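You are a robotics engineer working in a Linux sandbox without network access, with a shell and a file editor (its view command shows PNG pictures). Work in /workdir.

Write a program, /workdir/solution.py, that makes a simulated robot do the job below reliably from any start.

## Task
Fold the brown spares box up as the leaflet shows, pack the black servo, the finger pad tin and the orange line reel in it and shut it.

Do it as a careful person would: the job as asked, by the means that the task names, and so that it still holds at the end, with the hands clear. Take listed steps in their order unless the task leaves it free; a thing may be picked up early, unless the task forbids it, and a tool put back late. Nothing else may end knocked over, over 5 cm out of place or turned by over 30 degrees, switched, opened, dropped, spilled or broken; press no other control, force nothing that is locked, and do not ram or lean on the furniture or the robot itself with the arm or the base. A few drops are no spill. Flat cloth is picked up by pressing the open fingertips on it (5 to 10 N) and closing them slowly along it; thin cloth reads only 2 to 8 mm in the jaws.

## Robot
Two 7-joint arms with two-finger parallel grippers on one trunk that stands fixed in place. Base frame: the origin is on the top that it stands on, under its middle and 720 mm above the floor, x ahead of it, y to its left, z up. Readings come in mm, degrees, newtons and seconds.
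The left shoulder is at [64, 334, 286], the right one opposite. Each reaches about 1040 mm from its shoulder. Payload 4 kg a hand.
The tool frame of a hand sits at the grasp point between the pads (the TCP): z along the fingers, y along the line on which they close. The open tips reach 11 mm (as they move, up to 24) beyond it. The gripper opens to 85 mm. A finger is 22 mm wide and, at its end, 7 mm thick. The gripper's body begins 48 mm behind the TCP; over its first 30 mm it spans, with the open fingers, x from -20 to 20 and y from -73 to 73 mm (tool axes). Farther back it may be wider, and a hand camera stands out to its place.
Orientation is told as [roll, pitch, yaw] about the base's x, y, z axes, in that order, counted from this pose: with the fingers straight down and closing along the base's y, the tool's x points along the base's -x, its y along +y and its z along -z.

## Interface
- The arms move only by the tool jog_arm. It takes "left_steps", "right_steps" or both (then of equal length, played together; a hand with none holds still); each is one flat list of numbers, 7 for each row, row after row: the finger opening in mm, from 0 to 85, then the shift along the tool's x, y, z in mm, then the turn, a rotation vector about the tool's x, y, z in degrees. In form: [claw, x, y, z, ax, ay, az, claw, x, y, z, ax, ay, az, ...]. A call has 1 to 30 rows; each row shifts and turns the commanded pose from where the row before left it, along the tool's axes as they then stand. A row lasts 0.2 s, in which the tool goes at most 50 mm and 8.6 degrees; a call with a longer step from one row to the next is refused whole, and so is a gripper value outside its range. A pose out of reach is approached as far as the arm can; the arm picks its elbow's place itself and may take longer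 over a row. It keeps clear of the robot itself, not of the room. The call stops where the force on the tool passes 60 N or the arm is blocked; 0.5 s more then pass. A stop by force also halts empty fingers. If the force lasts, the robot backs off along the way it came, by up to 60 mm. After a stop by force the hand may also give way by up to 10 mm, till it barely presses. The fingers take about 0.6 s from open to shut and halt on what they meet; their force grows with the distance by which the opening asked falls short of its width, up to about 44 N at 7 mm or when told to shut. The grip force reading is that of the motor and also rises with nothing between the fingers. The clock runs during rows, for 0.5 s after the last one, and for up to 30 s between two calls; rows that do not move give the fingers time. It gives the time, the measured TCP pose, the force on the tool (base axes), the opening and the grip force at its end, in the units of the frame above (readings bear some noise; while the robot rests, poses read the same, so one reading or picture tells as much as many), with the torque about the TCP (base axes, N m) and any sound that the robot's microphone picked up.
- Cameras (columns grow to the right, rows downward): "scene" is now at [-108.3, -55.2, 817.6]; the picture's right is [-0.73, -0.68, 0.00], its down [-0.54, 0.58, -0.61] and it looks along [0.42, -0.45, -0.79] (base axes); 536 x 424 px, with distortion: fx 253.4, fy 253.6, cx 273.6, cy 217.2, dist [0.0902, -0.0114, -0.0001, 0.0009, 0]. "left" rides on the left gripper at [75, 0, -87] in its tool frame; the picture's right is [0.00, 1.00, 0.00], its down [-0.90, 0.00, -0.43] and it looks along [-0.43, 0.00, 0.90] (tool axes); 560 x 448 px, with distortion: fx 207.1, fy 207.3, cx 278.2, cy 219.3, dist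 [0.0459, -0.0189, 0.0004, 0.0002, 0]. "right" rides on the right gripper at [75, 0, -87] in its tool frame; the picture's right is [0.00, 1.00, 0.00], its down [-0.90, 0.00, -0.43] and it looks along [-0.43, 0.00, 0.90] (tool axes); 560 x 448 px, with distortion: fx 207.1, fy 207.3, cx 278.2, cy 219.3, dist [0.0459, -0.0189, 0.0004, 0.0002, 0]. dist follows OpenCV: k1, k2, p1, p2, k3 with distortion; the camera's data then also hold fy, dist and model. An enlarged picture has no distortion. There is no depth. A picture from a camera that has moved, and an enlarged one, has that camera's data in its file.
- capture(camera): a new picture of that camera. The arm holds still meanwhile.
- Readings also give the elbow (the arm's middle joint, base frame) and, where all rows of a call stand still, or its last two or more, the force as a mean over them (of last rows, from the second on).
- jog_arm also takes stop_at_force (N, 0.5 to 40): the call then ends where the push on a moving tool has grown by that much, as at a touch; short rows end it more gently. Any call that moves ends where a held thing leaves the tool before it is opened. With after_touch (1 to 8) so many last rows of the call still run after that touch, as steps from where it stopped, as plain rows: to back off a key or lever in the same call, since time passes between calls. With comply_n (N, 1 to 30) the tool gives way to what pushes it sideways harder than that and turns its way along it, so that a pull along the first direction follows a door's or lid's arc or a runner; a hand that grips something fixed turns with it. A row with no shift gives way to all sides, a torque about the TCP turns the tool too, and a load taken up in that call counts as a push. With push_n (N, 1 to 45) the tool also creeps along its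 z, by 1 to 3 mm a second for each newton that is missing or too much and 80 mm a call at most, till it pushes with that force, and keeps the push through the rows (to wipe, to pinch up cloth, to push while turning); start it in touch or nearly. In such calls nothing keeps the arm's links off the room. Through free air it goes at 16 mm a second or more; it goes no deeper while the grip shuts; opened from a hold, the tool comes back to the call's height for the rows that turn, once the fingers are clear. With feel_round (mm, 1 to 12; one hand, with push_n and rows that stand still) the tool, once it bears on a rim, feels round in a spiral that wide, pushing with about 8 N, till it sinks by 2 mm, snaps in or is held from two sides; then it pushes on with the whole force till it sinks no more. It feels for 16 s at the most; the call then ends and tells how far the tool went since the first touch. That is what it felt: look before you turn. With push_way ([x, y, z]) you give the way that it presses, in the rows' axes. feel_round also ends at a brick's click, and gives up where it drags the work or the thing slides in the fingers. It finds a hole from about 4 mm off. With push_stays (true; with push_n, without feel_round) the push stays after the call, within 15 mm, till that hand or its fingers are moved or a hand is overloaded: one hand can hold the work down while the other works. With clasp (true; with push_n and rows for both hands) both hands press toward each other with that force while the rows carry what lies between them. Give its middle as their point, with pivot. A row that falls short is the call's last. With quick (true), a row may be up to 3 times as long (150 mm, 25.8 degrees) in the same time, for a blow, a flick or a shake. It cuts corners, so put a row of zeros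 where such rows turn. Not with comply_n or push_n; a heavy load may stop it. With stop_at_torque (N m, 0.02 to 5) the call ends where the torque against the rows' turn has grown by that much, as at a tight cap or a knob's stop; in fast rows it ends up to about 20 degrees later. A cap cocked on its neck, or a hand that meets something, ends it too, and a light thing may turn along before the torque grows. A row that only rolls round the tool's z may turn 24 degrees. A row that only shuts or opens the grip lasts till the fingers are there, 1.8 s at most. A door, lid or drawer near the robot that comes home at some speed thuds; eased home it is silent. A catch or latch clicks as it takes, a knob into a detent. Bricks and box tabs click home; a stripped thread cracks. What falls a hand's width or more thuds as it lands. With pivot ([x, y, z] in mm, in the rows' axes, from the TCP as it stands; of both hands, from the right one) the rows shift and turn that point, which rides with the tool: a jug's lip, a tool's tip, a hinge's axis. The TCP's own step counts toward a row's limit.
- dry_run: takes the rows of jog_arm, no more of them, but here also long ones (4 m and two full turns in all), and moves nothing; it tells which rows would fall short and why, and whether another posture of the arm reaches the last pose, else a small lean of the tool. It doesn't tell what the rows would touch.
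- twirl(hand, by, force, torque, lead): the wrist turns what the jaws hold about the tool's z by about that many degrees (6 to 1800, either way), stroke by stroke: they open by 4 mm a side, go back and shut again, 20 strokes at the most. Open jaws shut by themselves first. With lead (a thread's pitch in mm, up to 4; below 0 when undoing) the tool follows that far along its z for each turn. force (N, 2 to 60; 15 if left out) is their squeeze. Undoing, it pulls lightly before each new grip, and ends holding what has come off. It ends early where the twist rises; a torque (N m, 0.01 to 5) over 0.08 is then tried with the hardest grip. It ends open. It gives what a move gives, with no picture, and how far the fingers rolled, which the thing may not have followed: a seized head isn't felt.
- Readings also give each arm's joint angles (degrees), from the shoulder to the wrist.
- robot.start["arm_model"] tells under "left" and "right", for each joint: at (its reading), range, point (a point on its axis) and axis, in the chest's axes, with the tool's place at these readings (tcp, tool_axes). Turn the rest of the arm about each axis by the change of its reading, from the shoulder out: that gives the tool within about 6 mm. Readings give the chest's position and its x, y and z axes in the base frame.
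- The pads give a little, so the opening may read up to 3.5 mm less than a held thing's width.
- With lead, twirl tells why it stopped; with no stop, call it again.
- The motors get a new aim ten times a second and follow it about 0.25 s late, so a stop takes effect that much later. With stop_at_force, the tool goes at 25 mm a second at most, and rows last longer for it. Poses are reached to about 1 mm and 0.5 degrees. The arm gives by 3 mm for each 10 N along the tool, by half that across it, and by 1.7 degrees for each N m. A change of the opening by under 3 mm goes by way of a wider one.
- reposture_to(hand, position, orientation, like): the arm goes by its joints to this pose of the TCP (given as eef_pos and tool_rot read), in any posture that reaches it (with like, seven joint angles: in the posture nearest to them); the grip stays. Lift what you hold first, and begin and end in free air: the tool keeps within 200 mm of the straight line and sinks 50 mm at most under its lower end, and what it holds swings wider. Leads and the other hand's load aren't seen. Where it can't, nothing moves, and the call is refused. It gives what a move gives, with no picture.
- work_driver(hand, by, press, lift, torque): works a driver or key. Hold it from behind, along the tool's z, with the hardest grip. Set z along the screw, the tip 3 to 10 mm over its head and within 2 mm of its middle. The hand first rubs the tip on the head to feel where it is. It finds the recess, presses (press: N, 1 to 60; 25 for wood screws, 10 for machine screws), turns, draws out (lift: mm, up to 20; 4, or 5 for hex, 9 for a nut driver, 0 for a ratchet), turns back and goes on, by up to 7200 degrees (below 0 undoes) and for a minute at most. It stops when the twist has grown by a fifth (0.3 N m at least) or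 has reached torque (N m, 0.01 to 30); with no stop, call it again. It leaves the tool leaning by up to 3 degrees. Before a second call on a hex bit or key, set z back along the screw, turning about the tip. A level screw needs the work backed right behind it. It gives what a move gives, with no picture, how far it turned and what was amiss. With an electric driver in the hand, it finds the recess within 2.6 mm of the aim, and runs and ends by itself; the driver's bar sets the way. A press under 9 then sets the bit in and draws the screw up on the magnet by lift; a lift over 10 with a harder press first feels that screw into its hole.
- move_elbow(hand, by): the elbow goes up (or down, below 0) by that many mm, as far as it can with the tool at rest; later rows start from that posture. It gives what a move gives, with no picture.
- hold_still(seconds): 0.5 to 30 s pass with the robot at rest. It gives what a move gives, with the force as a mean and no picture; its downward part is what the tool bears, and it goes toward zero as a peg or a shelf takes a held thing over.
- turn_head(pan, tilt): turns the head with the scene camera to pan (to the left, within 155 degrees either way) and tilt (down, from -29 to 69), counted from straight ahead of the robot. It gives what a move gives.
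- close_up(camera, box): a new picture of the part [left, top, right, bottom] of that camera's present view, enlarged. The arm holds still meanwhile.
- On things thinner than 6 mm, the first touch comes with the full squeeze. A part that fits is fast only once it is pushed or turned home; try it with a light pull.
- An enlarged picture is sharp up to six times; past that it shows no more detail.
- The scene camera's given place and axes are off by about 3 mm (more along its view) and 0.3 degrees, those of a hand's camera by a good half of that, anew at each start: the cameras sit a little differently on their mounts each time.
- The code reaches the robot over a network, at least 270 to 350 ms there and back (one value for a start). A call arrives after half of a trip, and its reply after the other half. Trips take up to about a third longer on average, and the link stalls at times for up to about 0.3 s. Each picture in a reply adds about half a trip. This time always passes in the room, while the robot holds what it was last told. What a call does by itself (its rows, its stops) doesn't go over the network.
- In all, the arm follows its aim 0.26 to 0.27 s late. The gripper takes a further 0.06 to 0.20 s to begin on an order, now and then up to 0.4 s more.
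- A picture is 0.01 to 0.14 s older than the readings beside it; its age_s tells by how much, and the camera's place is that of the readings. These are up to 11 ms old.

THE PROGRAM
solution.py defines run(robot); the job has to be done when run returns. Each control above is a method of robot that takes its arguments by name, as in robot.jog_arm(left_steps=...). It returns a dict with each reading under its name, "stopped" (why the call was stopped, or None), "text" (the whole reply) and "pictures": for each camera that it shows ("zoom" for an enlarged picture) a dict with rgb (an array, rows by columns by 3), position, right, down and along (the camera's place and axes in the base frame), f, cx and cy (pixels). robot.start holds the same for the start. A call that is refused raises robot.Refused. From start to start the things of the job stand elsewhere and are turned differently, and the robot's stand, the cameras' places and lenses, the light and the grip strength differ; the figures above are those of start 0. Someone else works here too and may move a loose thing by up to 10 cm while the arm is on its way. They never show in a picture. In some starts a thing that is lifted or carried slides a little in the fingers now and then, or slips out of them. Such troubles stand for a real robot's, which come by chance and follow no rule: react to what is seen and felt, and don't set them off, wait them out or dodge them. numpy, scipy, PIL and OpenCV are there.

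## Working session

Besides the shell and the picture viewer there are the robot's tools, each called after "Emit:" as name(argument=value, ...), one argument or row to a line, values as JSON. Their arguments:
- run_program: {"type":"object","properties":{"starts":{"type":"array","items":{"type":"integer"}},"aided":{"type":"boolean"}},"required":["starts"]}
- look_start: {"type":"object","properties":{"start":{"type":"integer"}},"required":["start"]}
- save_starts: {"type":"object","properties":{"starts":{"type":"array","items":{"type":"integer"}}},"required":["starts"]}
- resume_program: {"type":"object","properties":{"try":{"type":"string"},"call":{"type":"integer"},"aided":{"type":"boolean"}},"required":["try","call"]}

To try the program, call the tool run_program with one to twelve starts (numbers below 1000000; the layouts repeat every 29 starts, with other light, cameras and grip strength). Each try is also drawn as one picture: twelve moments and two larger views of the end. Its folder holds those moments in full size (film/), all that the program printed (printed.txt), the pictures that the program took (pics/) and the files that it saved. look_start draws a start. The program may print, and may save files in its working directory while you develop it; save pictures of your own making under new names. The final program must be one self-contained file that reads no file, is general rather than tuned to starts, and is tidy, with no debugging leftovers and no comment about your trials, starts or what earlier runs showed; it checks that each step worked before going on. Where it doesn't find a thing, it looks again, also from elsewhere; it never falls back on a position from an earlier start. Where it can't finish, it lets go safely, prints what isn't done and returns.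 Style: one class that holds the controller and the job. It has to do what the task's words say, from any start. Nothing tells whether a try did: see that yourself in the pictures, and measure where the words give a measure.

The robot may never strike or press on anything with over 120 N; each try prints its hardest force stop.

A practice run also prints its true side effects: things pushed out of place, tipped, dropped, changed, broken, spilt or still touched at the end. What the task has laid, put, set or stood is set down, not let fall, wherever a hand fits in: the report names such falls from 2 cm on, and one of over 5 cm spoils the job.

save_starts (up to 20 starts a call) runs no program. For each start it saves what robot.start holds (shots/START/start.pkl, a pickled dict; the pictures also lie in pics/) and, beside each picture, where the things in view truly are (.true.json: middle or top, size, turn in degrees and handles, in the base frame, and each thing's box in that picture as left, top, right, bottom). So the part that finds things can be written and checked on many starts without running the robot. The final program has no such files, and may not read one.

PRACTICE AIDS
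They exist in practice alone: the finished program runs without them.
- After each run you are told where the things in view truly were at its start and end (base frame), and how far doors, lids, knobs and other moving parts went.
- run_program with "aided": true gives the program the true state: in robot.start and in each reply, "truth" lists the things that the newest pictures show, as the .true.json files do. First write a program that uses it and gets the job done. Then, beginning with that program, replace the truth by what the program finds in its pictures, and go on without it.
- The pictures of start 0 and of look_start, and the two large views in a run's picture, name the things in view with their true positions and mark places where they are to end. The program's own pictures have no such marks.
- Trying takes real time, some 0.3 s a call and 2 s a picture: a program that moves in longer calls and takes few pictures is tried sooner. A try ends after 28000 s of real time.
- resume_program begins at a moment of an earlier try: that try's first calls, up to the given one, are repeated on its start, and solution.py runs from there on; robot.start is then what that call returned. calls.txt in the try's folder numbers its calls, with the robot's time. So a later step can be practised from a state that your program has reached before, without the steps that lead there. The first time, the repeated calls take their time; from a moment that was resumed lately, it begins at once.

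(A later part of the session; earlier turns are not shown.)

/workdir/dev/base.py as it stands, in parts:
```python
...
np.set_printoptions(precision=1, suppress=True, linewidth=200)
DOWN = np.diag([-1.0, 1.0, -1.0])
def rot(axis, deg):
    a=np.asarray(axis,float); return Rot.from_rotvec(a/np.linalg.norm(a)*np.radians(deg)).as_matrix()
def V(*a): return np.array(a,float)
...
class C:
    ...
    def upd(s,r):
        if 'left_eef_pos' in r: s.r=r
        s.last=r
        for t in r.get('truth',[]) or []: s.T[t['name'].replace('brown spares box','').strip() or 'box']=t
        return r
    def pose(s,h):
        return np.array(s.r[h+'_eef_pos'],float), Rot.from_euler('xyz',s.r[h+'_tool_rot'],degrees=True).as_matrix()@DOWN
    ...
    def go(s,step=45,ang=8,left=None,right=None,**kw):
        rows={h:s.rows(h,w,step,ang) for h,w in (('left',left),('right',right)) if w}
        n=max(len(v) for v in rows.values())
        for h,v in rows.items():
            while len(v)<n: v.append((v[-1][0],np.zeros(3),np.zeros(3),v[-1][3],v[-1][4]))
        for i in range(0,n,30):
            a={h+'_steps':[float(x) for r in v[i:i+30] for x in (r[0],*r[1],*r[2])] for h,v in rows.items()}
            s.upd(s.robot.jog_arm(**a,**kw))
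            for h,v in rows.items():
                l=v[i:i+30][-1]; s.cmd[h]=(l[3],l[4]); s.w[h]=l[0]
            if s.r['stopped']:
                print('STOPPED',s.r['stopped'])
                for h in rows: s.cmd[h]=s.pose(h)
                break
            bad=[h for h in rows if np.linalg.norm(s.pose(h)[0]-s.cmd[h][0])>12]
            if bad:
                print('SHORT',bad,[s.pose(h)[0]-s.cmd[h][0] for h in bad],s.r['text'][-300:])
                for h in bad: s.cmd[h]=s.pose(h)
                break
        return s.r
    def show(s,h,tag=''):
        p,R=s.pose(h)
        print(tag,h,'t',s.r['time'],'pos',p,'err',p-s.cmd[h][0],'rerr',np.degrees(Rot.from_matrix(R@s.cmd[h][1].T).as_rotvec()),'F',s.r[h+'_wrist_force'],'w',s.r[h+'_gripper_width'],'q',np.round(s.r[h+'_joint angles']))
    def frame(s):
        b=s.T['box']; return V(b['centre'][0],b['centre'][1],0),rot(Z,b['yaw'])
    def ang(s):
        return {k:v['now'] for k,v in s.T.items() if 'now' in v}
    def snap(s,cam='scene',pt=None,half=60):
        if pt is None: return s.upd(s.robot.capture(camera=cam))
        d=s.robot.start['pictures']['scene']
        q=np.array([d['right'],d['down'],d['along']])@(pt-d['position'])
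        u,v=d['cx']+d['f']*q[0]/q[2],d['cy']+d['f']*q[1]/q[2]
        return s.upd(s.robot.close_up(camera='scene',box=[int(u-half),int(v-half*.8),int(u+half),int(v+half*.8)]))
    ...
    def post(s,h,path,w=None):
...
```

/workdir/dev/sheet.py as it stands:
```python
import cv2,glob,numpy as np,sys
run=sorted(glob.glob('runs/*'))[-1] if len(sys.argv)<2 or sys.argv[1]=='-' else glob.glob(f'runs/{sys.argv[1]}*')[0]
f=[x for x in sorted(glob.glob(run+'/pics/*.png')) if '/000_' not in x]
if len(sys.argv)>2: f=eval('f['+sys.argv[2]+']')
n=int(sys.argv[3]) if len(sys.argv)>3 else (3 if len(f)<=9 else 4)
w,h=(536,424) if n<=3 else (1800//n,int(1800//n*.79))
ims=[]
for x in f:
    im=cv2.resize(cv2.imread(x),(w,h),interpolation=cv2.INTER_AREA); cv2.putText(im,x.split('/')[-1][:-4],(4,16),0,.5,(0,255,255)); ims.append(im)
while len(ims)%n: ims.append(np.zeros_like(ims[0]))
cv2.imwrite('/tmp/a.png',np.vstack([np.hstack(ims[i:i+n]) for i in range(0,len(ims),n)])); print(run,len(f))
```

```bash
cd /workdir; head -c 3500 runs/006*/printed.txt; python3 dev/sheet.py - : 2
```

```text
post left [-100.5  -19.4 -119.4  103.6  161.8  -67.7   85.8] margin 12.684010070124797 elbow 597.877114471066
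posted left t 13.8 pos [352.4 113.1 249.9] err [-0.4 -0.1 -0.1] rerr [-0.2 -0.1 -0.1] F [-0.1, -0.6, 0.8] w 0.0 q [ -97.  -21. -114.  104.  159.  -69.   89.]
post right [  76.9    8.     8.7  122.4   -7.7   35.3 -161.8] margin 10.81262911592313 elbow 626.7366144257369
posted right t 17.4 pos [177.5  29.6 199.9] err [-0.1  0.1 -0.1] rerr [-0.2  0.1  0. ] F [-0.4, 0.4, -1.0] w 0.0 q [  78.    8.   10.  122.   -8.   36. -161.]
 left t 19.3 pos [362.6 110.8  41.7] err [ 1.9 -1.1  1.7] rerr [-0.1  0.1 -0. ] F [-1.3, 0.9, -0.2] w 0.0 q [-116.  -42. -135.  119.  132.  -40.  113.]
 right t 19.3 pos [177.2  29.5  44.7] err [-0.4 -0.  -0.3] rerr [-0.2  0.2 -0. ] F [-0.3, -0.6, 0.5] w 0.0 q [  65.   31.   -5.  133.  -21.    1. -147.]
STOPPED stopped in row 7 (right hand): the force on the tool changed by as much as was asked; the commanded pose now lies on the row's line, as far along as the tool got
 right t 21.5 pos [178.2  29.6  28.7] err [0. 0. 0.] rerr [0. 0. 0.] F [-0.3, 0.4, 1.2] w 0.0 q [  64.   34.   -7.  134.  -22.   -2. -146.]
STOPPED stopped in row 7 (left hand): the force on the tool changed by as much as was asked; the commanded pose now lies on the row's line, as far along as the tool got
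 left t 23.6 pos [362.9 111.4  24. ] err [0. 0. 0.] rerr [0. 0. 0.] F [-0.3, -0.5, 1.7] w 0.0 q [-118.  -44. -137.  120.  129.  -37.  116.]
 left t 25.2 pos [363.  110.5  25. ] err [ 0.1 -0.9  0. ] rerr [-0.2 -0.1 -0.1] F [0.5, 0.7, 0.1] w 0.0 q [-118.  -44. -137.  119.  129.  -37.  116.]
 right t 25.2 pos [178.2  29.6  28.8] err [0.  0.  0.1] rerr [0. 0. 0.] F [0.0, 0.3, 0.2] w 0.0 q [  64.   34.   -7.  134.  -22.   -2. -146.]
STOPPED stopped in row 10 (left hand): the force on the tool changed by as much as was asked; the commanded pose now lies on the row's line, as far along as the tool got
 left t 28.1 pos [346.  112.8  26.6] err [0. 0. 0.] rerr [0. 0. 0.] F [-0.6, 1.3, 3.4] w 0.0 q [-116.  -42. -137.  122.  128.  -36.  116.]
 right t 28.1 pos [178.2  29.6  28.8] err [0.  0.  0.1] rerr [0. 0. 0.] F [-0.2, 0.1, 0.0] w 0.0 q [  64.   34.   -7.  134.  -22.   -2. -146.]
local [143.3  28.6  26.6] {'name': 'brown spares box', 'centre': [199.0, 107.0, 2.0], 'size': [183.0, 193.0, 3.0], 'yaw': -9.0, 'tilt': 0, 'foot_top_z': [0.0, 3.0]}
 left t 29.9 pos [344.2 113.9  42.1] err [ 1.6  0.6 -1.3] rerr [-0.2 -0.1 -0.1] F [0.8, 0.4, -0.6] w 0.0 q [-114.  -41. -134.  122.  130.  -38.  114.]
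-0.0
-0.0
 left t 32.3 pos [335.7 114.9  54. ] err [ 1.5  0.2 -1.1] rerr [-0.2 -0.1 -0.1] F [0.4, -0.6, 0.1] w 0.0 q [-112.  -39. -132.  123.  132.  -39.  112.]
-0.0
 left t 34.2 pos [322.6 116.   60.8] err [ 1.3 -0.7 -2.2] rerr [-0.2 -0.1 -0.1] F [-0.1, 0.4, -0.4] w 0.0 q [-110.  -37. -131.  125.  133.  -39.  111.]
-0.0
-0.0
 left t 35.7 pos [322.7 116.1  60.7] err [ 1.4 -0.6 -2.3] rerr [-0.2 -0.1 -0.1] F [0.4, -0.5, 0.6] w 0.0 q [-110.  -37. -131.  125.  133.  -39.  111.]
held -0.0
free -0.0
later -0.0 [199.0, 107.0, 2.0] 0
 left t 42.9 pos [311.5 117.4  57. ] err [ 0.1 -0.9 -1. ] rerr [ 0.3 -0.1 -0.1] F [-0.8, -0.3, 0.2] w 0.0 q [-109.  -37. -132.  126.  133.  -37.  110.]
held -0.0
free -0.0
later -0.0 [199.0, 107.0, 2.0] 0
 left t 50.4 pos [302.2 119.9  52.9] err [ 0.6  0.1 -0.1] rerr [ 0.3 -0.1 -0. ] F [-0.2, -0.4, 0.0] w 0.0 q [-108.  -37. -132.  128.  131.  -36.  112.]
held -0.0
free -0.0
later -0.0 [199.0, 107.0, 2.0] 0
 left t 58.4 pos [294.  121.7  52.2]runs/006_start16 4
```

View /tmp/a.png

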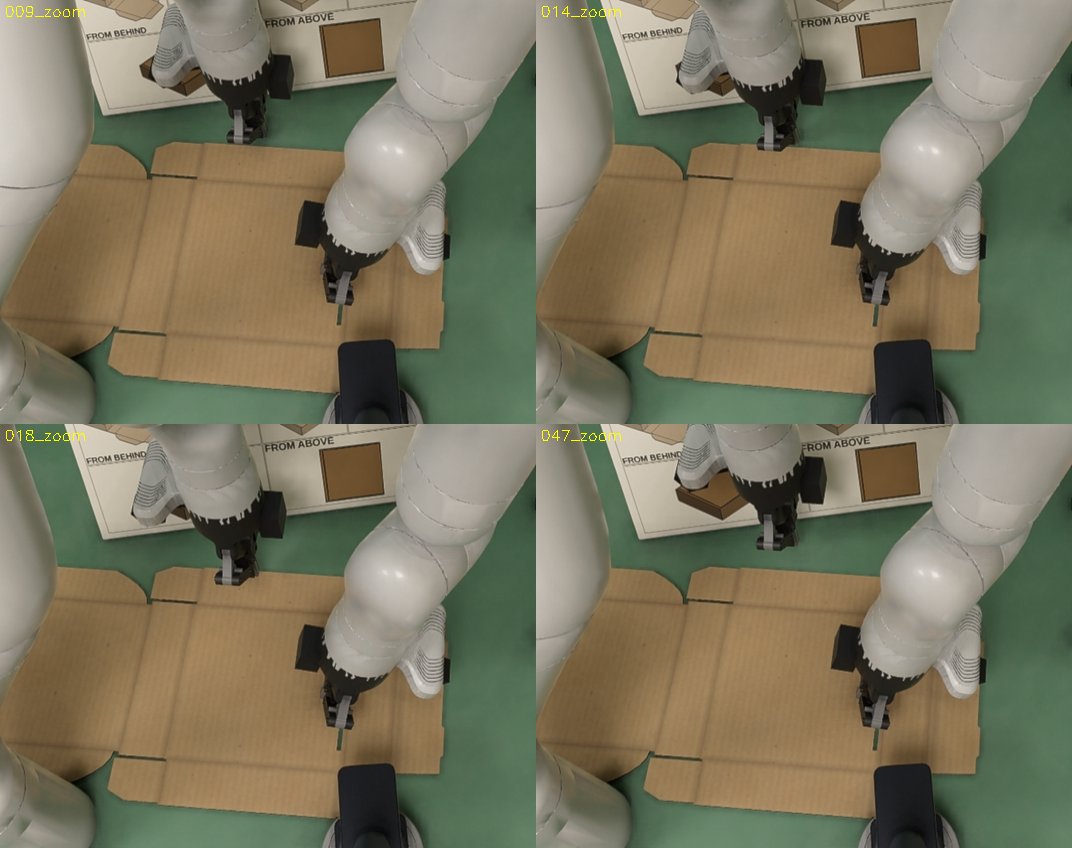

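```bash
cd /workdir; python3 - <<'E'
b=open('dev/base.py').read()
b=b.replace("DOWN = np","""import builtins
_log=open('log.txt','w')
def print(*a): builtins.print(*a,file=_log,flush=True)
DOWN = np""",1)
b=b.replace("print('STOPPED',s.r['stopped'])","print('STOPPED',s.r['stopped'][:70])")
b=b.replace("""'pos',p,'err',p-s.cmd[h][0],'rerr',np.degrees(Rot.from_matrix(R@s.cmd[h][1].T).as_rotvec()),'F',s.r[h+'_wrist_force'],'w',s.r[h+'_gripper_width'],'q',np.round(s.r[h+'_joint angles']))""",
"""'loc',B.T@(p-o),'err',B.T@(p-s.cmd[h][0]),'F',B.T@np.array(s.r[h+'_wrist_force']),'w',s.r[h+'_gripper_width'],{k:round(v) for k,v in s.ang().items() if abs(v)>.6},s.T['box']['centre'],s.T['box']['yaw'],s.T['box']['tilt'])""")
b=b.replace("        p,R=s.pose(h)\n        print(tag","        p,R=s.pose(h); o,B=s.frame()\n        print(tag")
open('dev/base.py','w').write(b)
E
cat > dev/e2.py <<'E'
def run(robot):
    c=C(robot)
    o,B=c.frame(); W=lambda x,y,z:o+B@V(x,y,z)
    RL=B@rot(X,15)@rot(Z,90)@DOWN
    RR=B@rot(Z,-90)@DOWN
    c.go(left=[(*c.cmd['left'],0)],right=[(*c.cmd['right'],0)])
    c.post('left',[(W(150,30,250),RR),(W(150,30,20),RR),(W(70,30,60),RR)])
    c.post('right',[(W(-10,-80,200),RL),(W(-10,-80,20),RL)])
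    c.go(right=[(W(10,-60,45),RL,0)],left=[(W(155,30,40),RR,0)])
    c.go(right=[(W(10,-60,25),RL,0)],left=[(W(155,30,23.3),RR,0)],step=4); c.show('left'); c.show('right')
    c.snap(pt=W(50,0,0),half=70)
    for x in (150,148,147,146,145):
        c.go(left=[(W(x,30,23.3),RR,0)],step=2); c.show('left')
    c.show('right')
    p0=W(145,30,24)
    def arc(a): t=np.radians(a); return p0+B@V(49*(np.cos(t)-1),0,49*np.sin(t)-max(0,a-20)*.1)
    for a0,lim in ((0,4),(4,8),(8,20),(20,40),(40,60)):
        c.go(left=[(arc(a),RR,0) for a in np.arange(a0+4,lim+1,4)]); c.show('left')
    c.snap(pt=W(50,0,0),half=70)
    pk=c.cmd['left'][0]
    for dx in (0,10,20,30,40,50,60):
        c.go(left=[(pk+B@V(-dx,0,-min(dx,20)*.5),RR,0)],step=10); c.show('left','held')
        c.go(left=[(pk+B@V(20,0,0),RR,0)],step=20); c.show('left','free')
        c.upd(robot.hold_still(seconds=3)); c.show('left','later')
    c.snap(pt=W(50,0,0),half=70)
E
cat dev/base.py dev/kin.py dev/e2.py > solution.py
```

```text
(no output)
```

Emit:
run_program(
  starts=[16],
  aided=true,
)

```text
start 16: the program ran to its end; ended at 87 s after 39 calls; force stops 0; side effects: kit box is still touched; picture: runs/007_start16/film.png
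truly, at the start (base frame, mm): brown spares box middle [200.0, 107.0, 2.0], turned -9.0 degrees; black servo middle [229.0, -231.0, 10.0], turned -113.0 degrees; brown spares box inside top [200.0, 108.0, 3.0], turned -9.0 degrees; finger pad tin middle [404.0, -256.0, 10.0], turned 76.0 degrees; orange line reel middle [218.0, -333.0, 10.0], turned -145.0 degrees; leaflet middle [510.0, 97.0, 133.0], turned -86.0 degrees; brown spares box right side middle [315.0, 88.0, 2.0], turned to 0.0 degrees (shut 90.0, open 0.0); brown spares box right front ear middle [295.0, -33.0, 2.0], turned to -0.0 degrees (shut 90.0, open 0.0); brown spares box right back ear middle [334.0, 208.0, 2.0], turned to 0.0 degrees (shut 90.0, open 0.0)
truly, at the end (base frame, mm): brown spares box middle [199.0, 107.0, 2.0], turned -9.0 degrees; black servo middle [229.0, -231.0, 10.0], turned -113.0 degrees; brown spares box inside top [199.0, 109.0, 3.0], turned -9.0 degrees; finger pad tin middle [404.0, -256.0, 10.0], turned 76.0 degrees; orange line reel middle [218.0, -333.0, 10.0], turned -145.0 degrees; brown spares box front wall middle [181.0, -13.0, 2.0], turned to 0.0 degrees (shut 90.0, open 0.0); brown spares box right side middle [314.0, 90.0, 2.0], turned to 0.9 degrees (shut 90.0, open 0.0); brown spares box wall top middle [177.0, -40.0, 2.0], turned to -0.0 degrees (shut 90.0, open 0.0); brown spares box right back ear middle [332.0, 209.0, 2.0], turned to -0.0 degrees (shut 90.0, open 0.0); brown spares box inner wall middle [173.0, -67.0, 2.0], turned to -0.0 degrees (shut 90.0, open 0.0); brown spares box right front ear middle [296.0, -31.0, 2.0], turned to 0.0 degrees (shut 90.0, open 0.0); brown spares box left side middle [84.0, 125.0, 2.0], turned to 0.0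 degrees (shut 90.0, open 0.0); brown spares box left front ear middle [66.0, 3.0, 2.0], turned to 0.0 degrees (shut 90.0, open 0.0); leaflet middle [510.0, 97.0, 133.0], turned -86.0 degrees; brown spares box back wall middle [217.0, 227.0, 2.0], turned to 0.0 degrees (shut 90.0, open 0.0); brown spares box left back ear middle [102.0, 244.0, 2.0], turned to 0.0 degrees (shut 90.0, open 0.0)
truly, parts that move: brown spares box right side turns from 90 (shut) to 0 (open) degrees: 0 at the start, 0 to 3.3 on the way, 0.9 at the end; brown spares box right front ear turns from 90 (shut) to 0 (open) degrees: -0 at the start, -0 to -0 on the way, 0 at the end; brown spares box right back ear turns from 90 (shut) to 0 (open) degrees: 0 at the start, 0 to 0 on the way, -0 at the end; brown spares box back wall turns from 90 (shut) to 0 (open) degrees: -0 at the start, -0 to -0 on the way, 0 at the end; brown spares box front wall turns from 90 (shut) to 0 (open) degrees: -0 at the start, -0 to -0 on the way, 0 at the end; brown spares box right lid wing turns from 90 (shut) to 0 (open) degrees: 0 at the start, 0 to 0 on the way, 0 at the end; brown spares box wall top turns from 90 (shut) to 0 (open) degrees: -0 at the start, -0 to -0 on the way, -0 at the end; brown spares box lid turns from 90 (shut) to 0 (open) degrees: 0 at the start, 0 to 0 on the way, 0 at the end
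```

```bash
cd /workdir; cat $(ls -d runs/* | tail -1)/log.txt
```

```text
post left [-100.5  -19.4 -119.4  103.6  161.8  -67.7   85.8] margin 12.684010070124797 elbow 597.877114471066
posted left t 13.8 loc [149.8  30.  250.2] err [-0.2 -0.   0.2] F [-0.  -0.6  0.8] w 0.0 {} [200.0, 107.0, 2.0] -9.0 0
post right [  76.9    8.     8.7  122.4   -7.7   35.3 -161.8] margin 10.81262911592313 elbow 626.7366144257369
posted right t 17.4 loc [-10.3 -80.  200.5] err [-0.3  0.   0.5] F [-0.3  0.2 -1. ] w 0.0 {} [200.0, 107.0, 2.0] -9.0 0
 left t 21.2 loc [156.   30.1  24. ] err [1.  0.1 0.7] F [-0.2 -0.7  0.3] w 0.0 {} [200.0, 107.0, 2.0] -9.0 0
 right t 21.2 loc [ 10.1 -58.9  28.5] err [0.1 1.1 3.5] F [-0.9 -1.8  9.6] w 0.0 {} [200.0, 107.0, 2.0] -9.0 0
 left t 23.1 loc [150.2  29.4  24.1] err [ 0.2 -0.6  0.8] F [0.1 0.  1. ] w 0.0 {} [200.0, 107.0, 2.0] -9.0 0
 left t 24.2 loc [149.   29.4  23.9] err [ 1.  -0.6  0.6] F [ 1.8 -0.6  2.2] w 0.0 {} [200.0, 107.0, 2.0] -9.0 0
 left t 25.2 loc [148.3  29.4  23.9] err [ 1.3 -0.6  0.6] F [1.3 0.2 2.9] w 0.0 {} [200.0, 107.0, 2.0] -9.0 0
 left t 26.3 loc [146.6  29.7  23.8] err [ 0.6 -0.3  0.5] F [ 2.4 -0.1  2.4] w 0.0 {} [200.0, 107.0, 2.0] -9.0 0
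 left t 27.4 loc [145.7  30.3  24. ] err [0.7 0.3 0.7] F [ 3.7 -0.   0.5] w 0.0 {} [200.0, 107.0, 2.0] -9.0 0
 right t 27.4 loc [ 10.  -58.8  28.5] err [0.  1.2 3.5] F [-1.4 -1.3  9.6] w 0.0 {} [200.0, 107.0, 2.0] -9.0 0
 left t 28.4 loc [145.9  30.8  27. ] err [ 0.   0.6 -0.4] F [ 3.4  0.5 -1.2] w 0.0 {'right side': 3} [199.0, 107.0, 2.0] -9.0 0
 left t 29.5 loc [144.5  29.9  31. ] err [-1.  -0.3  0.2] F [-1.3 -0.3  0. ] w 0.0 {'right side': 1} [199.0, 107.0, 2.0] -9.0 0
 left t 30.9 loc [143.7  29.7  41.6] err [ 0.7 -0.4  0.8] F [0.  0.5 0.1] w 0.0 {'right side': 1} [199.0, 107.0, 2.0] -9.0 0
 left t 32.8 loc [133.9  30.3  53.8] err [-0.6  0.2  0.3] F [-0.   0.3  0. ] w 0.0 {'right side': 1} [199.0, 107.0, 2.0] -9.0 0
 left t 34.6 loc [121.2  30.7  62.3] err [-0.3  0.6 -0.1] F [0.3 1.  0.7] w 0.0 {'right side': 1} [199.0, 107.0, 2.0] -9.0 0
held left t 36.2 loc [121.3  30.9  62.2] err [-0.2  0.7 -0.2] F [ 0.5 -0.9  0.7] w 0.0 {'right side': 1} [199.0, 107.0, 2.0] -9.0 0
free left t 37.3 loc [140.4  31.1  61.9] err [-1.1  1.  -0.5] F [0.1 0.3 0.2] w 0.0 {'right side': 1} [199.0, 107.0, 2.0] -9.0 0
later left t 41.1 loc [140.   31.1  62. ] err [-1.5  0.9 -0.4] F [ 0.3 -0.2  0.3] w 0.0 {'right side': 1} [199.0, 107.0, 2.0] -9.0 0
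held left t 42.8 loc [110.7  30.8  58. ] err [-0.7  0.6  0.6] F [-0.2 -0.3 -0.3] w 0.0 {'right side': 1} [199.0, 107.0, 2.0] -9.0 0
free left t 44.0 loc [142.3  31.4  63.6] err [0.9 1.2 1.2] F [0.1 1.  0.7] w 0.0 {'right side': 1} [199.0, 107.0, 2.0] -9.0 0
later left t 47.9 loc [142.2  31.5  63.5] err [0.7 1.4 1.1] F [-0.   1.3  0.4] w 0.0 {'right side': 1} [199.0, 107.0, 2.0] -9.0 0
held left t 49.7 loc [101.   30.3  53.6] err [-0.5  0.1  1.2] F [-0.4 -1.   0.2] w 0.0 {'right side': 1} [199.0, 107.0, 2.0] -9.0 0
free left t 51.2 loc [140.9  29.5  63.7] err [-0.6 -0.6  1.3] F [ 0.4 -0.2 -0.2] w 0.0 {'right side': 1} [199.0, 107.0, 2.0] -9.0 0
later left t 55.0 loc [140.4  29.2  63.8] err [-1.1 -0.9  1.4] F [-0.5 -0.7  0.3] w 0.0 {'right side': 1} [199.0, 107.0, 2.0] -9.0 0
held left t 57.1 loc [90.9 30.  53.8] err [-0.6 -0.2  1.4] F [-0.9  0.4 -0.3] w 0.0 {'right side': 1} [199.0, 107.0, 2.0] -9.0 0
free left t 58.5 loc [141.7  31.   63.1] err [0.2 0.9 0.7] F [-0.3 -0.2  0.2] w 0.0 {'right side': 1} [199.0, 107.0, 2.0] -9.0 0
later left t 62.4 loc [141.1  30.7  63.2] err [-0.3  0.5  0.8] F [ 0.4 -0.2  0.6] w 0.0 {'right side': 1} [199.0, 107.0, 2.0] -9.0 0
held left t 64.6 loc [80.5 29.8 52.9] err [-1.  -0.4  0.5] F [ 0.  -0.1  0.4] w 0.0 {'right side': 1} [199.0, 107.0, 2.0] -9.0 0
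free left t 66.3 loc [141.7  30.6  63.6] err [0.2 0.5 1.2] F [ 0.5 -0.4  0.5] w 0.0 {'right side': 1} [199.0, 107.0, 2.0] -9.0 0
later left t 70.1 loc [141.1  30.8  63.6] err [-0.4  0.6  1.2] F [-0.4  1.2 -0.5] w 0.0 {'right side': 1} [199.0, 107.0, 2.0] -9.0 0
held left t 72.6 loc [70.8 30.6 52.1] err [-0.7  0.4 -0.3] F [-0.3 -0.7 -0.6] w 0.0 {'right side': 1} [199.0, 107.0, 2.0] -9.0 0
free left t 74.2 loc [141.5  29.7  61.8] err [ 0.  -0.5 -0.6] F [ 0.4 -0.3 -0.6] w 0.0 {'right side': 1} [199.0, 107.0, 2.0] -9.0 0
later left t 78.0 loc [141.1  29.5  61.8] err [-0.4 -0.6 -0.6] F [ 0.2 -0.7  0.5] w 0.0 {'right side': 1} [199.0, 107.0, 2.0] -9.0 0
held left t 80.7 loc [60.2 30.2 53. ] err [-1.3  0.   0.6] F [-0.6  0.2 -0.7] w 0.0 {'right side': 1} [199.0, 107.0, 2.0] -9.0 0
free left t 82.6 loc [142.   30.8  63.4] err [0.5 0.6 1. ] F [-0.3  1.1  0.2] w 0.0 {'right side': 1} [199.0, 107.0, 2.0] -9.0 0
later left t 86.4 loc [141.1  30.9  63.3] err [-0.4  0.7  0.9] F [ 0.5  0.3 -0.2] w 0.0 {'right side': 1} [199.0, 107.0, 2.0] -9.0 0
```

```bash
cd /workdir; cat > dev/e2.py <<'E'
def run(robot):
    c=C(robot); t0=time.time()
    o,B=c.frame(); W=lambda x,y,z:o+B@V(x,y,z)
    RL=B@rot(X,15)@rot(Z,90)@DOWN
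    RR=B@rot(Z,-90)@DOWN
    c.go(left=[(*c.cmd['left'],0)],right=[(*c.cmd['right'],0)])
    c.post('left',[(W(150,30,250),RR),(W(150,30,20),RR),(W(70,30,60),RR)])
    c.post('right',[(W(-10,-80,200),RL),(W(-10,-80,20),RL)])
    c.go(right=[(W(20,-60,45),RL,0)],left=[(W(155,30,40),RR,0)])
    c.go(right=[(W(20,-60,21),RL,0)],left=[(W(155,30,23.3),RR,0)],step=4); c.show('left'); c.show('right')
    for push in (142.5,140):
        c.go(left=[(W(155,30,40),RR,0)]); c.go(left=[(W(152,30,23.3),RR,0)],step=4)
        c.go(left=[(W(push,30,23.3),RR,0)],step=2); c.show('left','push')
        p0=W(push,30,24)
        def arc(a): t=np.radians(a); return p0+B@V(49*(np.cos(t)-1),0,49*np.sin(t)-max(0,a-20)*.1)
        a0=0
        for lim in (1,2,3,4,6,8,12,16,20,30,40,50,60):
            c.go(left=[(arc(a),RR,0) for a in np.arange(a0+1,lim+1,1)]); c.show('left',lim); a0=lim
            if lim-c.ang()['right side']>8: break
        else: break
    c.snap(pt=W(50,0,0),half=70)
    if c.ang()['right side']<30: return
    pk=c.cmd['left'][0]
    for dx in (0,10,20,30,40,50,60):
        c.go(left=[(pk+B@V(-dx,0,-min(dx,20)*.5),RR,0)],step=10); c.show('left','held')
        c.go(left=[(pk+B@V(20,0,0),RR,0)],step=20); c.show('left','free')
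    c.upd(robot.hold_still(seconds=10)); c.show('left','later')
    c.snap(pt=W(50,0,0),half=70); print(time.time()-t0)
E
cat dev/base.py dev/kin.py dev/e2.py > solution.py
```

```text
(no output)
```

Emit:
run_program(
  starts=[16],
  aided=true,
)

```text
start 16: the program ran to its end; ended at 49 s after 26 calls; force stops 0; side effects: kit box is still touched; picture: runs/008_start16/film.png
truly, at the start (base frame, mm): brown spares box middle [200.0, 107.0, 2.0], turned -9.0 degrees; black servo middle [229.0, -231.0, 10.0], turned -113.0 degrees; brown spares box inside top [200.0, 108.0, 3.0], turned -9.0 degrees; finger pad tin middle [404.0, -256.0, 10.0], turned 76.0 degrees; orange line reel middle [218.0, -333.0, 10.0], turned -145.0 degrees; leaflet middle [510.0, 97.0, 133.0], turned -86.0 degrees; brown spares box right side middle [315.0, 88.0, 2.0], turned to 0.0 degrees (shut 90.0, open 0.0); brown spares box right front ear middle [295.0, -33.0, 2.0], turned to -0.0 degrees (shut 90.0, open 0.0); brown spares box right back ear middle [334.0, 208.0, 2.0], turned to 0.0 degrees (shut 90.0, open 0.0)
truly, at the end (base frame, mm): brown spares box middle [200.0, 107.0, 2.0], turned -9.0 degrees; black servo middle [229.0, -231.0, 10.0], turned -113.0 degrees; brown spares box inside top [200.0, 109.0, 3.0], turned -9.0 degrees; finger pad tin middle [404.0, -256.0, 10.0], turned 76.0 degrees; orange line reel middle [218.0, -333.0, 10.0], turned -145.0 degrees; brown spares box right side middle [315.0, 90.0, 2.0], turned to 0.0 degrees (shut 90.0, open 0.0); brown spares box front wall middle [181.0, -13.0, 2.0], turned to 0.0 degrees (shut 90.0, open 0.0); brown spares box wall top middle [177.0, -40.0, 2.0], turned to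 -0.0 degrees (shut 90.0, open 0.0); brown spares box right back ear middle [332.0, 209.0, 2.0], turned to 0.0 degrees (shut 90.0, open 0.0); brown spares box right front ear middle [296.0, -31.0, 2.0], turned to 0.0 degrees (shut 90.0, open 0.0); brown spares box inner wall middle [173.0, -67.0, 2.0], turned to -0.0 degrees (shut 90.0, open 0.0); brown spares box left side middle [85.0, 125.0, 2.0], turned to 0.0 degrees (shut 90.0, open 0.0); brown spares box left front ear middle [67.0, 4.0, 2.0], turned to 0.0 degrees (shut 90.0, open 0.0); leaflet middle [510.0, 97.0, 133.0], turned -86.0 degrees; brown spares box back wall middle [218.0, 227.0, 2.0], turned to 0.0 degrees (shut 90.0, open 0.0); brown spares box right lid wing middle [341.0, 329.0, 2.0], turned to 0.0 degrees (shut 90.0, open 0.0)
truly, parts that move: brown spares box right side turns from 90 (shut) to 0 (open) degrees: 0 at the start, 0 to 7.2 on the way, 0 at the end; brown spares box right front ear turns from 90 (shut) to 0 (open) degrees: -0 at the start, -0 to -0 on the way, 0 at the end; brown spares box right back ear turns from 90 (shut) to 0 (open) degrees: 0 at the start, 0 to 0 on the way, 0 at the end; brown spares box back wall turns from 90 (shut) to 0 (open) degrees: -0 at the start, -0 to -0 on the way, 0 at the end; brown spares box front wall turns from 90 (shut) to 0 (open) degrees: -0 at the start, -0 to -0 on the way, 0 at the end; brown spares box right lid wing turns from 90 (shut) to 0 (open) degrees: 0 at the start, 0 to 0 on the way, 0 at the end; brown spares box wall top turns from 90 (shut) to 0 (open) degrees: -0 at the start, -0 to -0 on the way, -0 at the end; brown spares box lid turns from 90 (shut) to 0 (open) degrees: 0 at the start, 0 to 0 on the way, 0 at the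 end
```

```bash
cd /workdir; cat $(ls -d runs/* | tail -1)/log.txt
```

```text
post left [-100.5  -19.4 -119.4  103.6  161.8  -67.7   85.8] margin 12.684010070124797 elbow 597.877114471066
posted left t 13.8 loc [149.8  30.  250.2] err [-0.2 -0.   0.2] F [-0.  -0.6  0.8] w 0.0 {} [200.0, 107.0, 2.0] -9.0 0
post right [  76.9    8.     8.7  122.4   -7.7   35.3 -161.8] margin 10.81262911592313 elbow 626.7366144257369
posted right t 17.4 loc [ -9.8 -80.2 200.1] err [ 0.2 -0.2  0.1] F [-0.3  0.2 -1. ] w 0.0 {} [200.0, 107.0, 2.0] -9.0 0
 left t 21.3 loc [155.2  30.1  24.4] err [0.2 0.1 1.1] F [ 0.6  0.3 -0.5] w 0.0 {} [200.0, 107.0, 2.0] -9.0 0
 right t 21.3 loc [ 19.4 -59.1  28.4] err [-0.6  0.9  7.4] F [-3.3 -2.3 18.3] w 0.0 {} [200.0, 107.0, 2.0] -9.0 0
push left t 26.1 loc [145.7  29.6  24.2] err [ 3.2 -0.4  0.9] F [ 5.4 -0.7 -0.5] w 0.0 {} [200.0, 107.0, 2.0] -9.0 0
1 left t 27.1 loc [145.4  30.1  25.6] err [2.9 0.1 0.7] F [ 4.8 -1.1 -1.4] w 0.0 {'right side': 2} [200.0, 107.0, 2.0] -9.0 0
2 left t 28.2 loc [145.3  30.2  26.3] err [2.8 0.2 0.6] F [ 4.7  0.9 -1.3] w 0.0 {'right side': 3} [200.0, 107.0, 2.0] -9.0 0
3 left t 29.3 loc [145.   30.1  27.5] err [2.6 0.1 0.9] F [ 4.5  0.8 -1.1] w 0.0 {'right side': 4} [200.0, 107.0, 2.0] -9.0 0
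4 left t 30.3 loc [144.9  30.1  28.5] err [2.5 0.1 1.1] F [ 5.4 -0.4 -2.1] w 0.0 {'right side': 5} [200.0, 107.0, 2.0] -9.0 0
6 left t 31.6 loc [144.6  30.6  30.4] err [2.4 0.6 1.3] F [ 5.4  0.9 -1.8] w 0.0 {'right side': 7} [200.0, 107.0, 2.0] -9.0 0
8 left t 33.0 loc [142.2  30.2  31.3] err [-0.8  0.1  0.5] F [-0.1 -0.4  0.3] w 0.0 {} [199.0, 107.0, 2.0] -9.0 0
12 left t 34.6 loc [141.7  30.4  35.1] err [0.3 0.4 0.9] F [0.1 0.6 0.3] w 0.0 {} [200.0, 107.0, 2.0] -9.0 0
push left t 39.6 loc [142.4  29.7  26.4] err [ 2.4 -0.3  3.1] F [3.  0.6 4. ] w 0.0 {} [200.0, 107.0, 2.0] -9.0 0
1 left t 40.6 loc [141.3  29.9  26.8] err [ 1.3 -0.1  1.9] F [1.4 0.4 3.8] w 0.0 {} [200.0, 107.0, 2.0] -9.0 0
2 left t 41.7 loc [140.1  29.7  26.9] err [ 0.1 -0.3  1.2] F [ 1.3  0.6 -0.2] w 0.0 {} [200.0, 107.0, 2.0] -9.0 0
3 left t 42.8 loc [140.1  29.9  28. ] err [ 0.2 -0.1  1.4] F [ 0.2  0.7 -0.6] w 0.0 {} [200.0, 107.0, 2.0] -9.0 0
4 left t 43.8 loc [140.1  30.   27.9] err [ 0.3 -0.   0.5] F [-0.7  0.6  0.1] w 0.0 {} [200.0, 107.0, 2.0] -9.0 0
6 left t 45.1 loc [139.6  29.9  29.5] err [-0.1 -0.1  0.4] F [-0.1  0.1  0.1] w 0.0 {} [200.0, 107.0, 2.0] -9.0 0
8 left t 46.3 loc [139.5  29.9  31.6] err [ 0.  -0.1  0.8] F [ 0.5 -0.3  0.3] w 0.0 {} [200.0, 107.0, 2.0] -9.0 0
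12 left t 48.0 loc [138.4  30.3  35.2] err [-0.6  0.3  1. ] F [ 1.4 -0.4 -0.1] w 0.0 {} [200.0, 107.0, 2.0] -9.0 0
```

```bash
cd /workdir; cat > dev/e3.py <<'E'
def run(robot):
    c=C(robot); t0=time.time()
    # right hand points at the left hand's camera view
    Rl=DOWN
    c.post('left',[(V(380,60,330),rot(Z,-90)@rot(Y,25.5)@DOWN)])
    p,R=c.pose('left'); cam=p+R@V(75,0,-87); print(cam)
    for name,RR in (('side',rot(X,90)@rot(Z,90)@DOWN),('face',rot(X,90)@DOWN)):
        tcp=cam+V(0,-10,-230)
        c.post('right',[(tcp,RR)])
        for w in (0,40):
            c.go(right=[(tcp,RR,w)]*4); c.show('right')
            robot.close_up(camera='left',box=[200,160,360,280])
            robot.close_up(camera='left',box=[250,190,310,240])
E
cat dev/base.py dev/kin.py dev/e3.py > solution.py
```

```text
(no output)
```

Emit:
run_program(
  starts=[17],
  aided=true,
)

```text
start 17: the program crashed; ended at 0 s after 1 calls; force stops 0; side effects: none; picture: runs/009_start17/film.png
truly, at the start (base frame, mm): brown spares box middle [259.0, 289.0, 2.0], turned 17.0 degrees; black servo middle [91.0, -174.0, 10.0], turned -64.0 degrees; brown spares box inside top [258.0, 291.0, 3.0], turned 17.0 degrees; finger pad tin middle [96.0, 142.0, 10.0], turned 12.0 degrees; orange line reel middle [238.0, -94.0, 10.0], turned 108.0 degrees; leaflet middle [530.0, 357.0, 133.0], turned -88.0 degrees; brown spares box right lid wing middle [288.0, 551.0, 2.0], turned to 0.0 degrees (shut 90.0, open 0.0); brown spares box inner wall middle [311.0, 121.0, 2.0], turned to 0.0 degrees (shut 90.0, open 0.0); brown spares box right back ear middle [333.0, 439.0, 2.0], turned to 0.0 degrees (shut 90.0, open 0.0); brown spares box wall top middle [303.0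, 147.0, 2.0], turned to -0.0 degrees (shut 90.0, open 0.0); brown spares box front wall middle [295.0, 173.0, 2.0], turned to -0.0 degrees (shut 90.0, open 0.0); brown spares box right front ear middle [406.0, 207.0, 2.0], turned to -0.0 degrees (shut 90.0, open 0.0); brown spares box left front ear middle [185.0, 138.0, 2.0], turned to -0.0 degrees (shut 90.0, open 0.0); brown spares box right side middle [370.0, 324.0, 2.0], turned to 0.0 degrees (shut 90.0, open 0.0); brown spares box lid middle [188.0, 516.0, 2.0], turned to 0.0 degrees (shut 90.0, open 0.0); brown spares box back wall middle [223.0, 405.0, 2.0], turned to -0.0 degrees (shut 90.0, open 0.0)
truly, at the end (base frame, mm): brown spares box middle [259.0, 289.0, 2.0], turned 17.0 degrees; black servo middle [91.0, -174.0, 10.0], turned -64.0 degrees; brown spares box inside top [258.0, 291.0, 3.0], turned 17.0 degrees; finger pad tin middle [96.0, 142.0, 10.0], turned 12.0 degrees; orange line reel middle [238.0, -94.0, 10.0], turned 108.0 degrees; leaflet middle [530.0, 357.0, 133.0], turned -88.0 degrees; brown spares box right lid wing middle [288.0, 551.0, 2.0], turned to 0.0 degrees (shut 90.0, open 0.0); brown spares box inner wall middle [311.0, 121.0, 2.0], turned to 0.0 degrees (shut 90.0, open 0.0); brown spares box right back ear middle [333.0, 439.0, 2.0], turned to 0.0 degrees (shut 90.0, open 0.0); brown spares box wall top middle [303.0, 147.0, 2.0], turned to -0.0 degrees (shut 90.0, open 0.0); brown spares box front wall middle [295.0, 173.0, 2.0], turned to -0.0 degrees (shut 90.0, open 0.0); brown spares box right front ear middle [406.0, 207.0, 2.0], turned to -0.0 degrees (shut 90.0, open 0.0); brown spares box left front ear middle [185.0, 138.0, 2.0], turned to -0.0 degrees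 (shut 90.0, open 0.0); brown spares box right side middle [370.0, 324.0, 2.0], turned to 0.0 degrees (shut 90.0, open 0.0); brown spares box lid middle [188.0, 516.0, 2.0], turned to 0.0 degrees (shut 90.0, open 0.0); brown spares box back wall middle [223.0, 405.0, 2.0], turned to -0.0 degrees (shut 90.0, open 0.0)
truly, parts that move: brown spares box right lid wing turns from 90 (shut) to 0 (open) degrees: 0 at the start, 0 to 0 on the way, 0 at the end; brown spares box inner wall turns from 90 (shut) to 0 (open) degrees: 0 at the start, 0 to 0 on the way, 0 at the end; brown spares box right back ear turns from 90 (shut) to 0 (open) degrees: 0 at the start, 0 to 0 on the way, 0 at the end; brown spares box wall top turns from 90 (shut) to 0 (open) degrees: -0 at the start, -0 to -0 on the way, -0 at the end; brown spares box front wall turns from 90 (shut) to 0 (open) degrees: -0 at the start, -0 to -0 on the way, -0 at the end; brown spares box right front ear turns from 90 (shut) to 0 (open) degrees: -0 at the start, -0 to -0 on the way, -0 at the end; brown spares box left front ear turns from 90 (shut) to 0 (open) degrees: -0 at the start, -0 to -0 on the way, -0 at the end; brown spares box right side turns from 90 (shut) to 0 (open) degrees: 0 at the start, 0 to 0 on the way, 0 at the end
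Traceback (most recent call last):
  File "solution.py", line 117, in run
    c.post('left',[(V(380,60,330),rot(Z,-90)@rot(Y,25.5)@DOWN)])
    ~~~~~~^^^^^^^^^^^^^^^^^^^^^^^^^^^^^^^^^^^^^^^^^^^^^^^^^^^^^^
  File "solution.py", line 81, in post
    s.upd(s.robot.reposture_to(hand=h,position=list(path[0][0]),orientation=list(Rot.from_matrix(path[0][1]@DOWN).as_euler('xyz',degrees=True)),like=list(np.degrees(q0[i]))))
          ~~~~~~~~~~~~~~~~~~~~^^^^^^^^^^^^^^^^^^^^^^^^^^^^^^^^^^^^^^^^^^^^^^^^^^^^^^^^^^^^^^^^^^^^^^^^^^^^^^^^^^^^^^^^^^^^^^^^^^^^^^^^^^^^^^^^^^^^^^^^^^^^^^^^^^^^^^^^^^^^^^^
Refused: it found no way there; nothing moved
```

```bash
cd /workdir; cat $(ls -d runs/* | tail -1)/log.txt; python3 dev/sheet.py - : 3
```

```text
post left [  53.6   28.9    3.9   69.3   14.5  101.5 -139.5] margin 15.534177254009075 elbow 654.1088382514929
Traceback (most recent call last):
  File "/workdir/dev/sheet.py", line 11, in <module>
    cv2.imwrite('/tmp/a.png',np.vstack([np.hstack(ims[i:i+n]) for i in range(0,len(ims),n)])); print(run,len(f))
                             ~~~~~~~~~^^^^^^^^^^^^^^^^^^^^^^^^^^^^^^^^^^^^^^^^^^^^^^^^^^^^^^
    return _nx.concatenate(arrs, 0, dtype=dtype, casting=casting)
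           ~~~~~~~~~~~~~~~^^^^^^^^^^^^^^^^^^^^^^^^^^^^^^^^^^^^^^^
ValueError: need at least one array to concatenate
```

View /tmp/a.png

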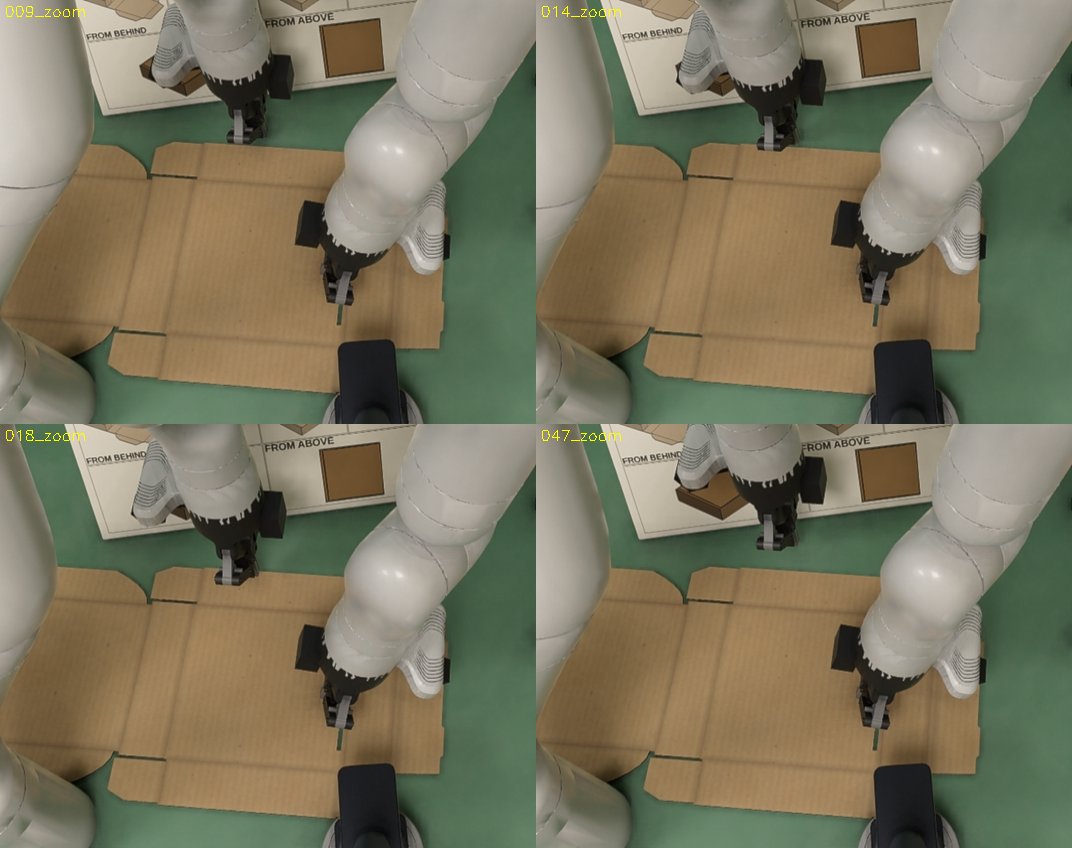

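```bash
cd /workdir; cat > dev/e3.py <<'E'
def run(robot):
    c=C(robot); t0=time.time()
    c.post('right',[(V(380,-300,300),DOWN)])
    c.post('left',[(V(330,100,330),rot(Z,-90)@rot(Y,25.5)@DOWN)])
    p,R=c.pose('left'); cam=p+R@V(75,0,-87); print(cam)
    for name,RR in (('side',rot(X,90)@rot(Z,90)@DOWN),('face',rot(X,90)@DOWN)):
        tcp=cam+V(0,-10,-230)
        c.post('right',[(tcp,RR)])
        for w in (0,40):
            c.go(right=[(tcp,RR,w)]*4); c.show('right')
            robot.close_up(camera='left',box=[200,160,360,280])
            robot.close_up(camera='left',box=[250,190,310,240])
E
cat dev/base.py dev/kin.py dev/e3.py > solution.py
```

```text
(no output)
```

Emit:
run_program(
  starts=[17],
  aided=true,
)

```text
start 17: the program ran to its end; ended at 34 s after 16 calls; force stops 0; side effects: none; picture: runs/010_start17/film.png
truly, at the start (base frame, mm): brown spares box middle [259.0, 289.0, 2.0], turned 17.0 degrees; black servo middle [91.0, -174.0, 10.0], turned -64.0 degrees; brown spares box inside top [258.0, 291.0, 3.0], turned 17.0 degrees; finger pad tin middle [96.0, 142.0, 10.0], turned 12.0 degrees; orange line reel middle [238.0, -94.0, 10.0], turned 108.0 degrees; leaflet middle [530.0, 357.0, 133.0], turned -88.0 degrees; brown spares box right lid wing middle [288.0, 551.0, 2.0], turned to 0.0 degrees (shut 90.0, open 0.0); brown spares box inner wall middle [311.0, 121.0, 2.0], turned to 0.0 degrees (shut 90.0, open 0.0); brown spares box right back ear middle [333.0, 439.0, 2.0], turned to 0.0 degrees (shut 90.0, open 0.0); brown spares box wall top middle [303.0, 147.0, 2.0], turned to -0.0 degrees (shut 90.0, open 0.0); brown spares box front wall middle [295.0, 173.0, 2.0], turned to -0.0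 degrees (shut 90.0, open 0.0); brown spares box right front ear middle [406.0, 207.0, 2.0], turned to -0.0 degrees (shut 90.0, open 0.0); brown spares box left front ear middle [185.0, 138.0, 2.0], turned to -0.0 degrees (shut 90.0, open 0.0); brown spares box right side middle [370.0, 324.0, 2.0], turned to 0.0 degrees (shut 90.0, open 0.0); brown spares box lid middle [188.0, 516.0, 2.0], turned to 0.0 degrees (shut 90.0, open 0.0); brown spares box back wall middle [223.0, 405.0, 2.0], turned to -0.0 degrees (shut 90.0, open 0.0)
truly, at the end (base frame, mm): brown spares box middle [259.0, 289.0, 2.0], turned 17.0 degrees; black servo middle [91.0, -174.0, 10.0], turned -64.0 degrees; brown spares box inside top [258.0, 291.0, 3.0], turned 17.0 degrees; finger pad tin middle [96.0, 142.0, 10.0], turned 12.0 degrees; orange line reel middle [238.0, -94.0, 10.0], turned 108.0 degrees; brown spares box inner wall middle [311.0, 121.0, 2.0], turned to 0.0 degrees (shut 90.0, open 0.0); brown spares box wall top middle [303.0, 147.0, 2.0], turned to -0.0 degrees (shut 90.0, open 0.0); brown spares box front wall middle [295.0, 173.0, 2.0], turned to -0.0 degrees (shut 90.0, open 0.0); brown spares box right front ear middle [406.0, 207.0, 2.0], turned to -0.0 degrees (shut 90.0, open 0.0); brown spares box left front ear middle [185.0, 138.0, 2.0], turned to -0.0 degrees (shut 90.0, open 0.0); brown spares box right side middle [370.0, 324.0, 2.0], turned to 0.0 degrees (shut 90.0, open 0.0); brown spares box left side middle [148.0, 255.0, 2.0], turned to 0.0 degrees (shut 90.0, open 0.0); leaflet middle [530.0, 357.0, 133.0], turned -88.0 degrees; brown spares box back wall middle [223.0, 405.0, 2.0], turned to -0.0 degrees (shut 90.0, open 0.0); brown spares box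 right back ear middle [333.0, 439.0, 2.0], turned to 0.0 degrees (shut 90.0, open 0.0); brown spares box left back ear middle [112.0, 370.0, 2.0], turned to 0.0 degrees (shut 90.0, open 0.0)
truly, parts that move: brown spares box right lid wing turns from 90 (shut) to 0 (open) degrees: 0 at the start, 0 to 0 on the way, 0 at the end; brown spares box inner wall turns from 90 (shut) to 0 (open) degrees: 0 at the start, 0 to 0 on the way, 0 at the end; brown spares box right back ear turns from 90 (shut) to 0 (open) degrees: 0 at the start, 0 to 0 on the way, 0 at the end; brown spares box wall top turns from 90 (shut) to 0 (open) degrees: -0 at the start, -0 to -0 on the way, -0 at the end; brown spares box front wall turns from 90 (shut) to 0 (open) degrees: -0 at the start, -0 to -0 on the way, -0 at the end; brown spares box right front ear turns from 90 (shut) to 0 (open) degrees: -0 at the start, -0 to -0 on the way, -0 at the end; brown spares box left front ear turns from 90 (shut) to 0 (open) degrees: -0 at the start, -0 to -0 on the way, -0 at the end; brown spares box right side turns from 90 (shut) to 0 (open) degrees: 0 at the start, 0 to 0 on the way, 0 at the end
```

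```bash
cd /workdir; cat $(ls -d runs/* | tail -1)/log.txt; rm /tmp/a.png; python3 dev/sheet.py - : 3
```

```text
post right [114.1 -30.3  78.3 106.5  29.9  81.6 137.6] margin 25.0 elbow 652.2812844674187
posted right t 3.8 loc [ -47.5 -581.1  343.4] err [ 9.  17.5 43.4] F [-0.   0.5  0.1] w 85.3 {} [259.0, 289.0, 2.0] 17.0 0
post left [  55.1   20.3    2.7   82.8   14.4   97.4 -143.1] margin 19.611418888173823 elbow 680.3698874604942
posted left t 7.8 loc [  13.  -201.8  330.1] err [ 0.3 -0.3  0.1] F [-0.1 -0.1  0.6] w 85.5 {} [259.0, 289.0, 2.0] 17.0 0
[330.5 130.4 440.8]
post right [  21.7   56.3   -7.3  131.9 -116.4   88.1    9.9] margin 13.096575150491221 elbow 519.6621921075674
posted right t 16.2 loc [  19.3 -182.3  210.5] err [ 0.2 -0.2 -0.3] F [ 0.5  0.8 -0.1] w 85.3 {} [259.0, 289.0, 2.0] 17.0 0
 right t 18.4 loc [  19.1 -182.3  210.7] err [ 0.1 -0.1 -0.1] F [-0.4 -0.5  0.3] w 0.0 {} [259.0, 289.0, 2.0] 17.0 0
 right t 21.4 loc [  19.1 -182.3  210.6] err [ 0.1 -0.1 -0.2] F [-0.2 -0.6  0.5] w 40.1 {} [259.0, 289.0, 2.0] 17.0 0
post right [  16.2   57.5  -14.7  131.7 -115.9   82.3  -77.2] margin 13.27641785962787 elbow 513.2459687048673
posted right t 27.8 loc [  18.9 -182.2  210.9] err [-0.2 -0.1  0.1] F [ 0.  -0.2 -0.4] w 40.1 {} [259.0, 289.0, 2.0] 17.0 0
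 right t 29.8 loc [  18.8 -182.1  210.9] err [-0.3 -0.   0.1] F [ 0.7 -0.4  0.3] w 0.0 {} [259.0, 289.0, 2.0] 17.0 0
 right t 32.7 loc [  18.8 -182.1  211. ] err [-0.3 -0.   0.2] F [-0.5  0.1  0.1] w 40.2 {} [259.0, 289.0, 2.0] 17.0 0
runs/010_start17 8
```

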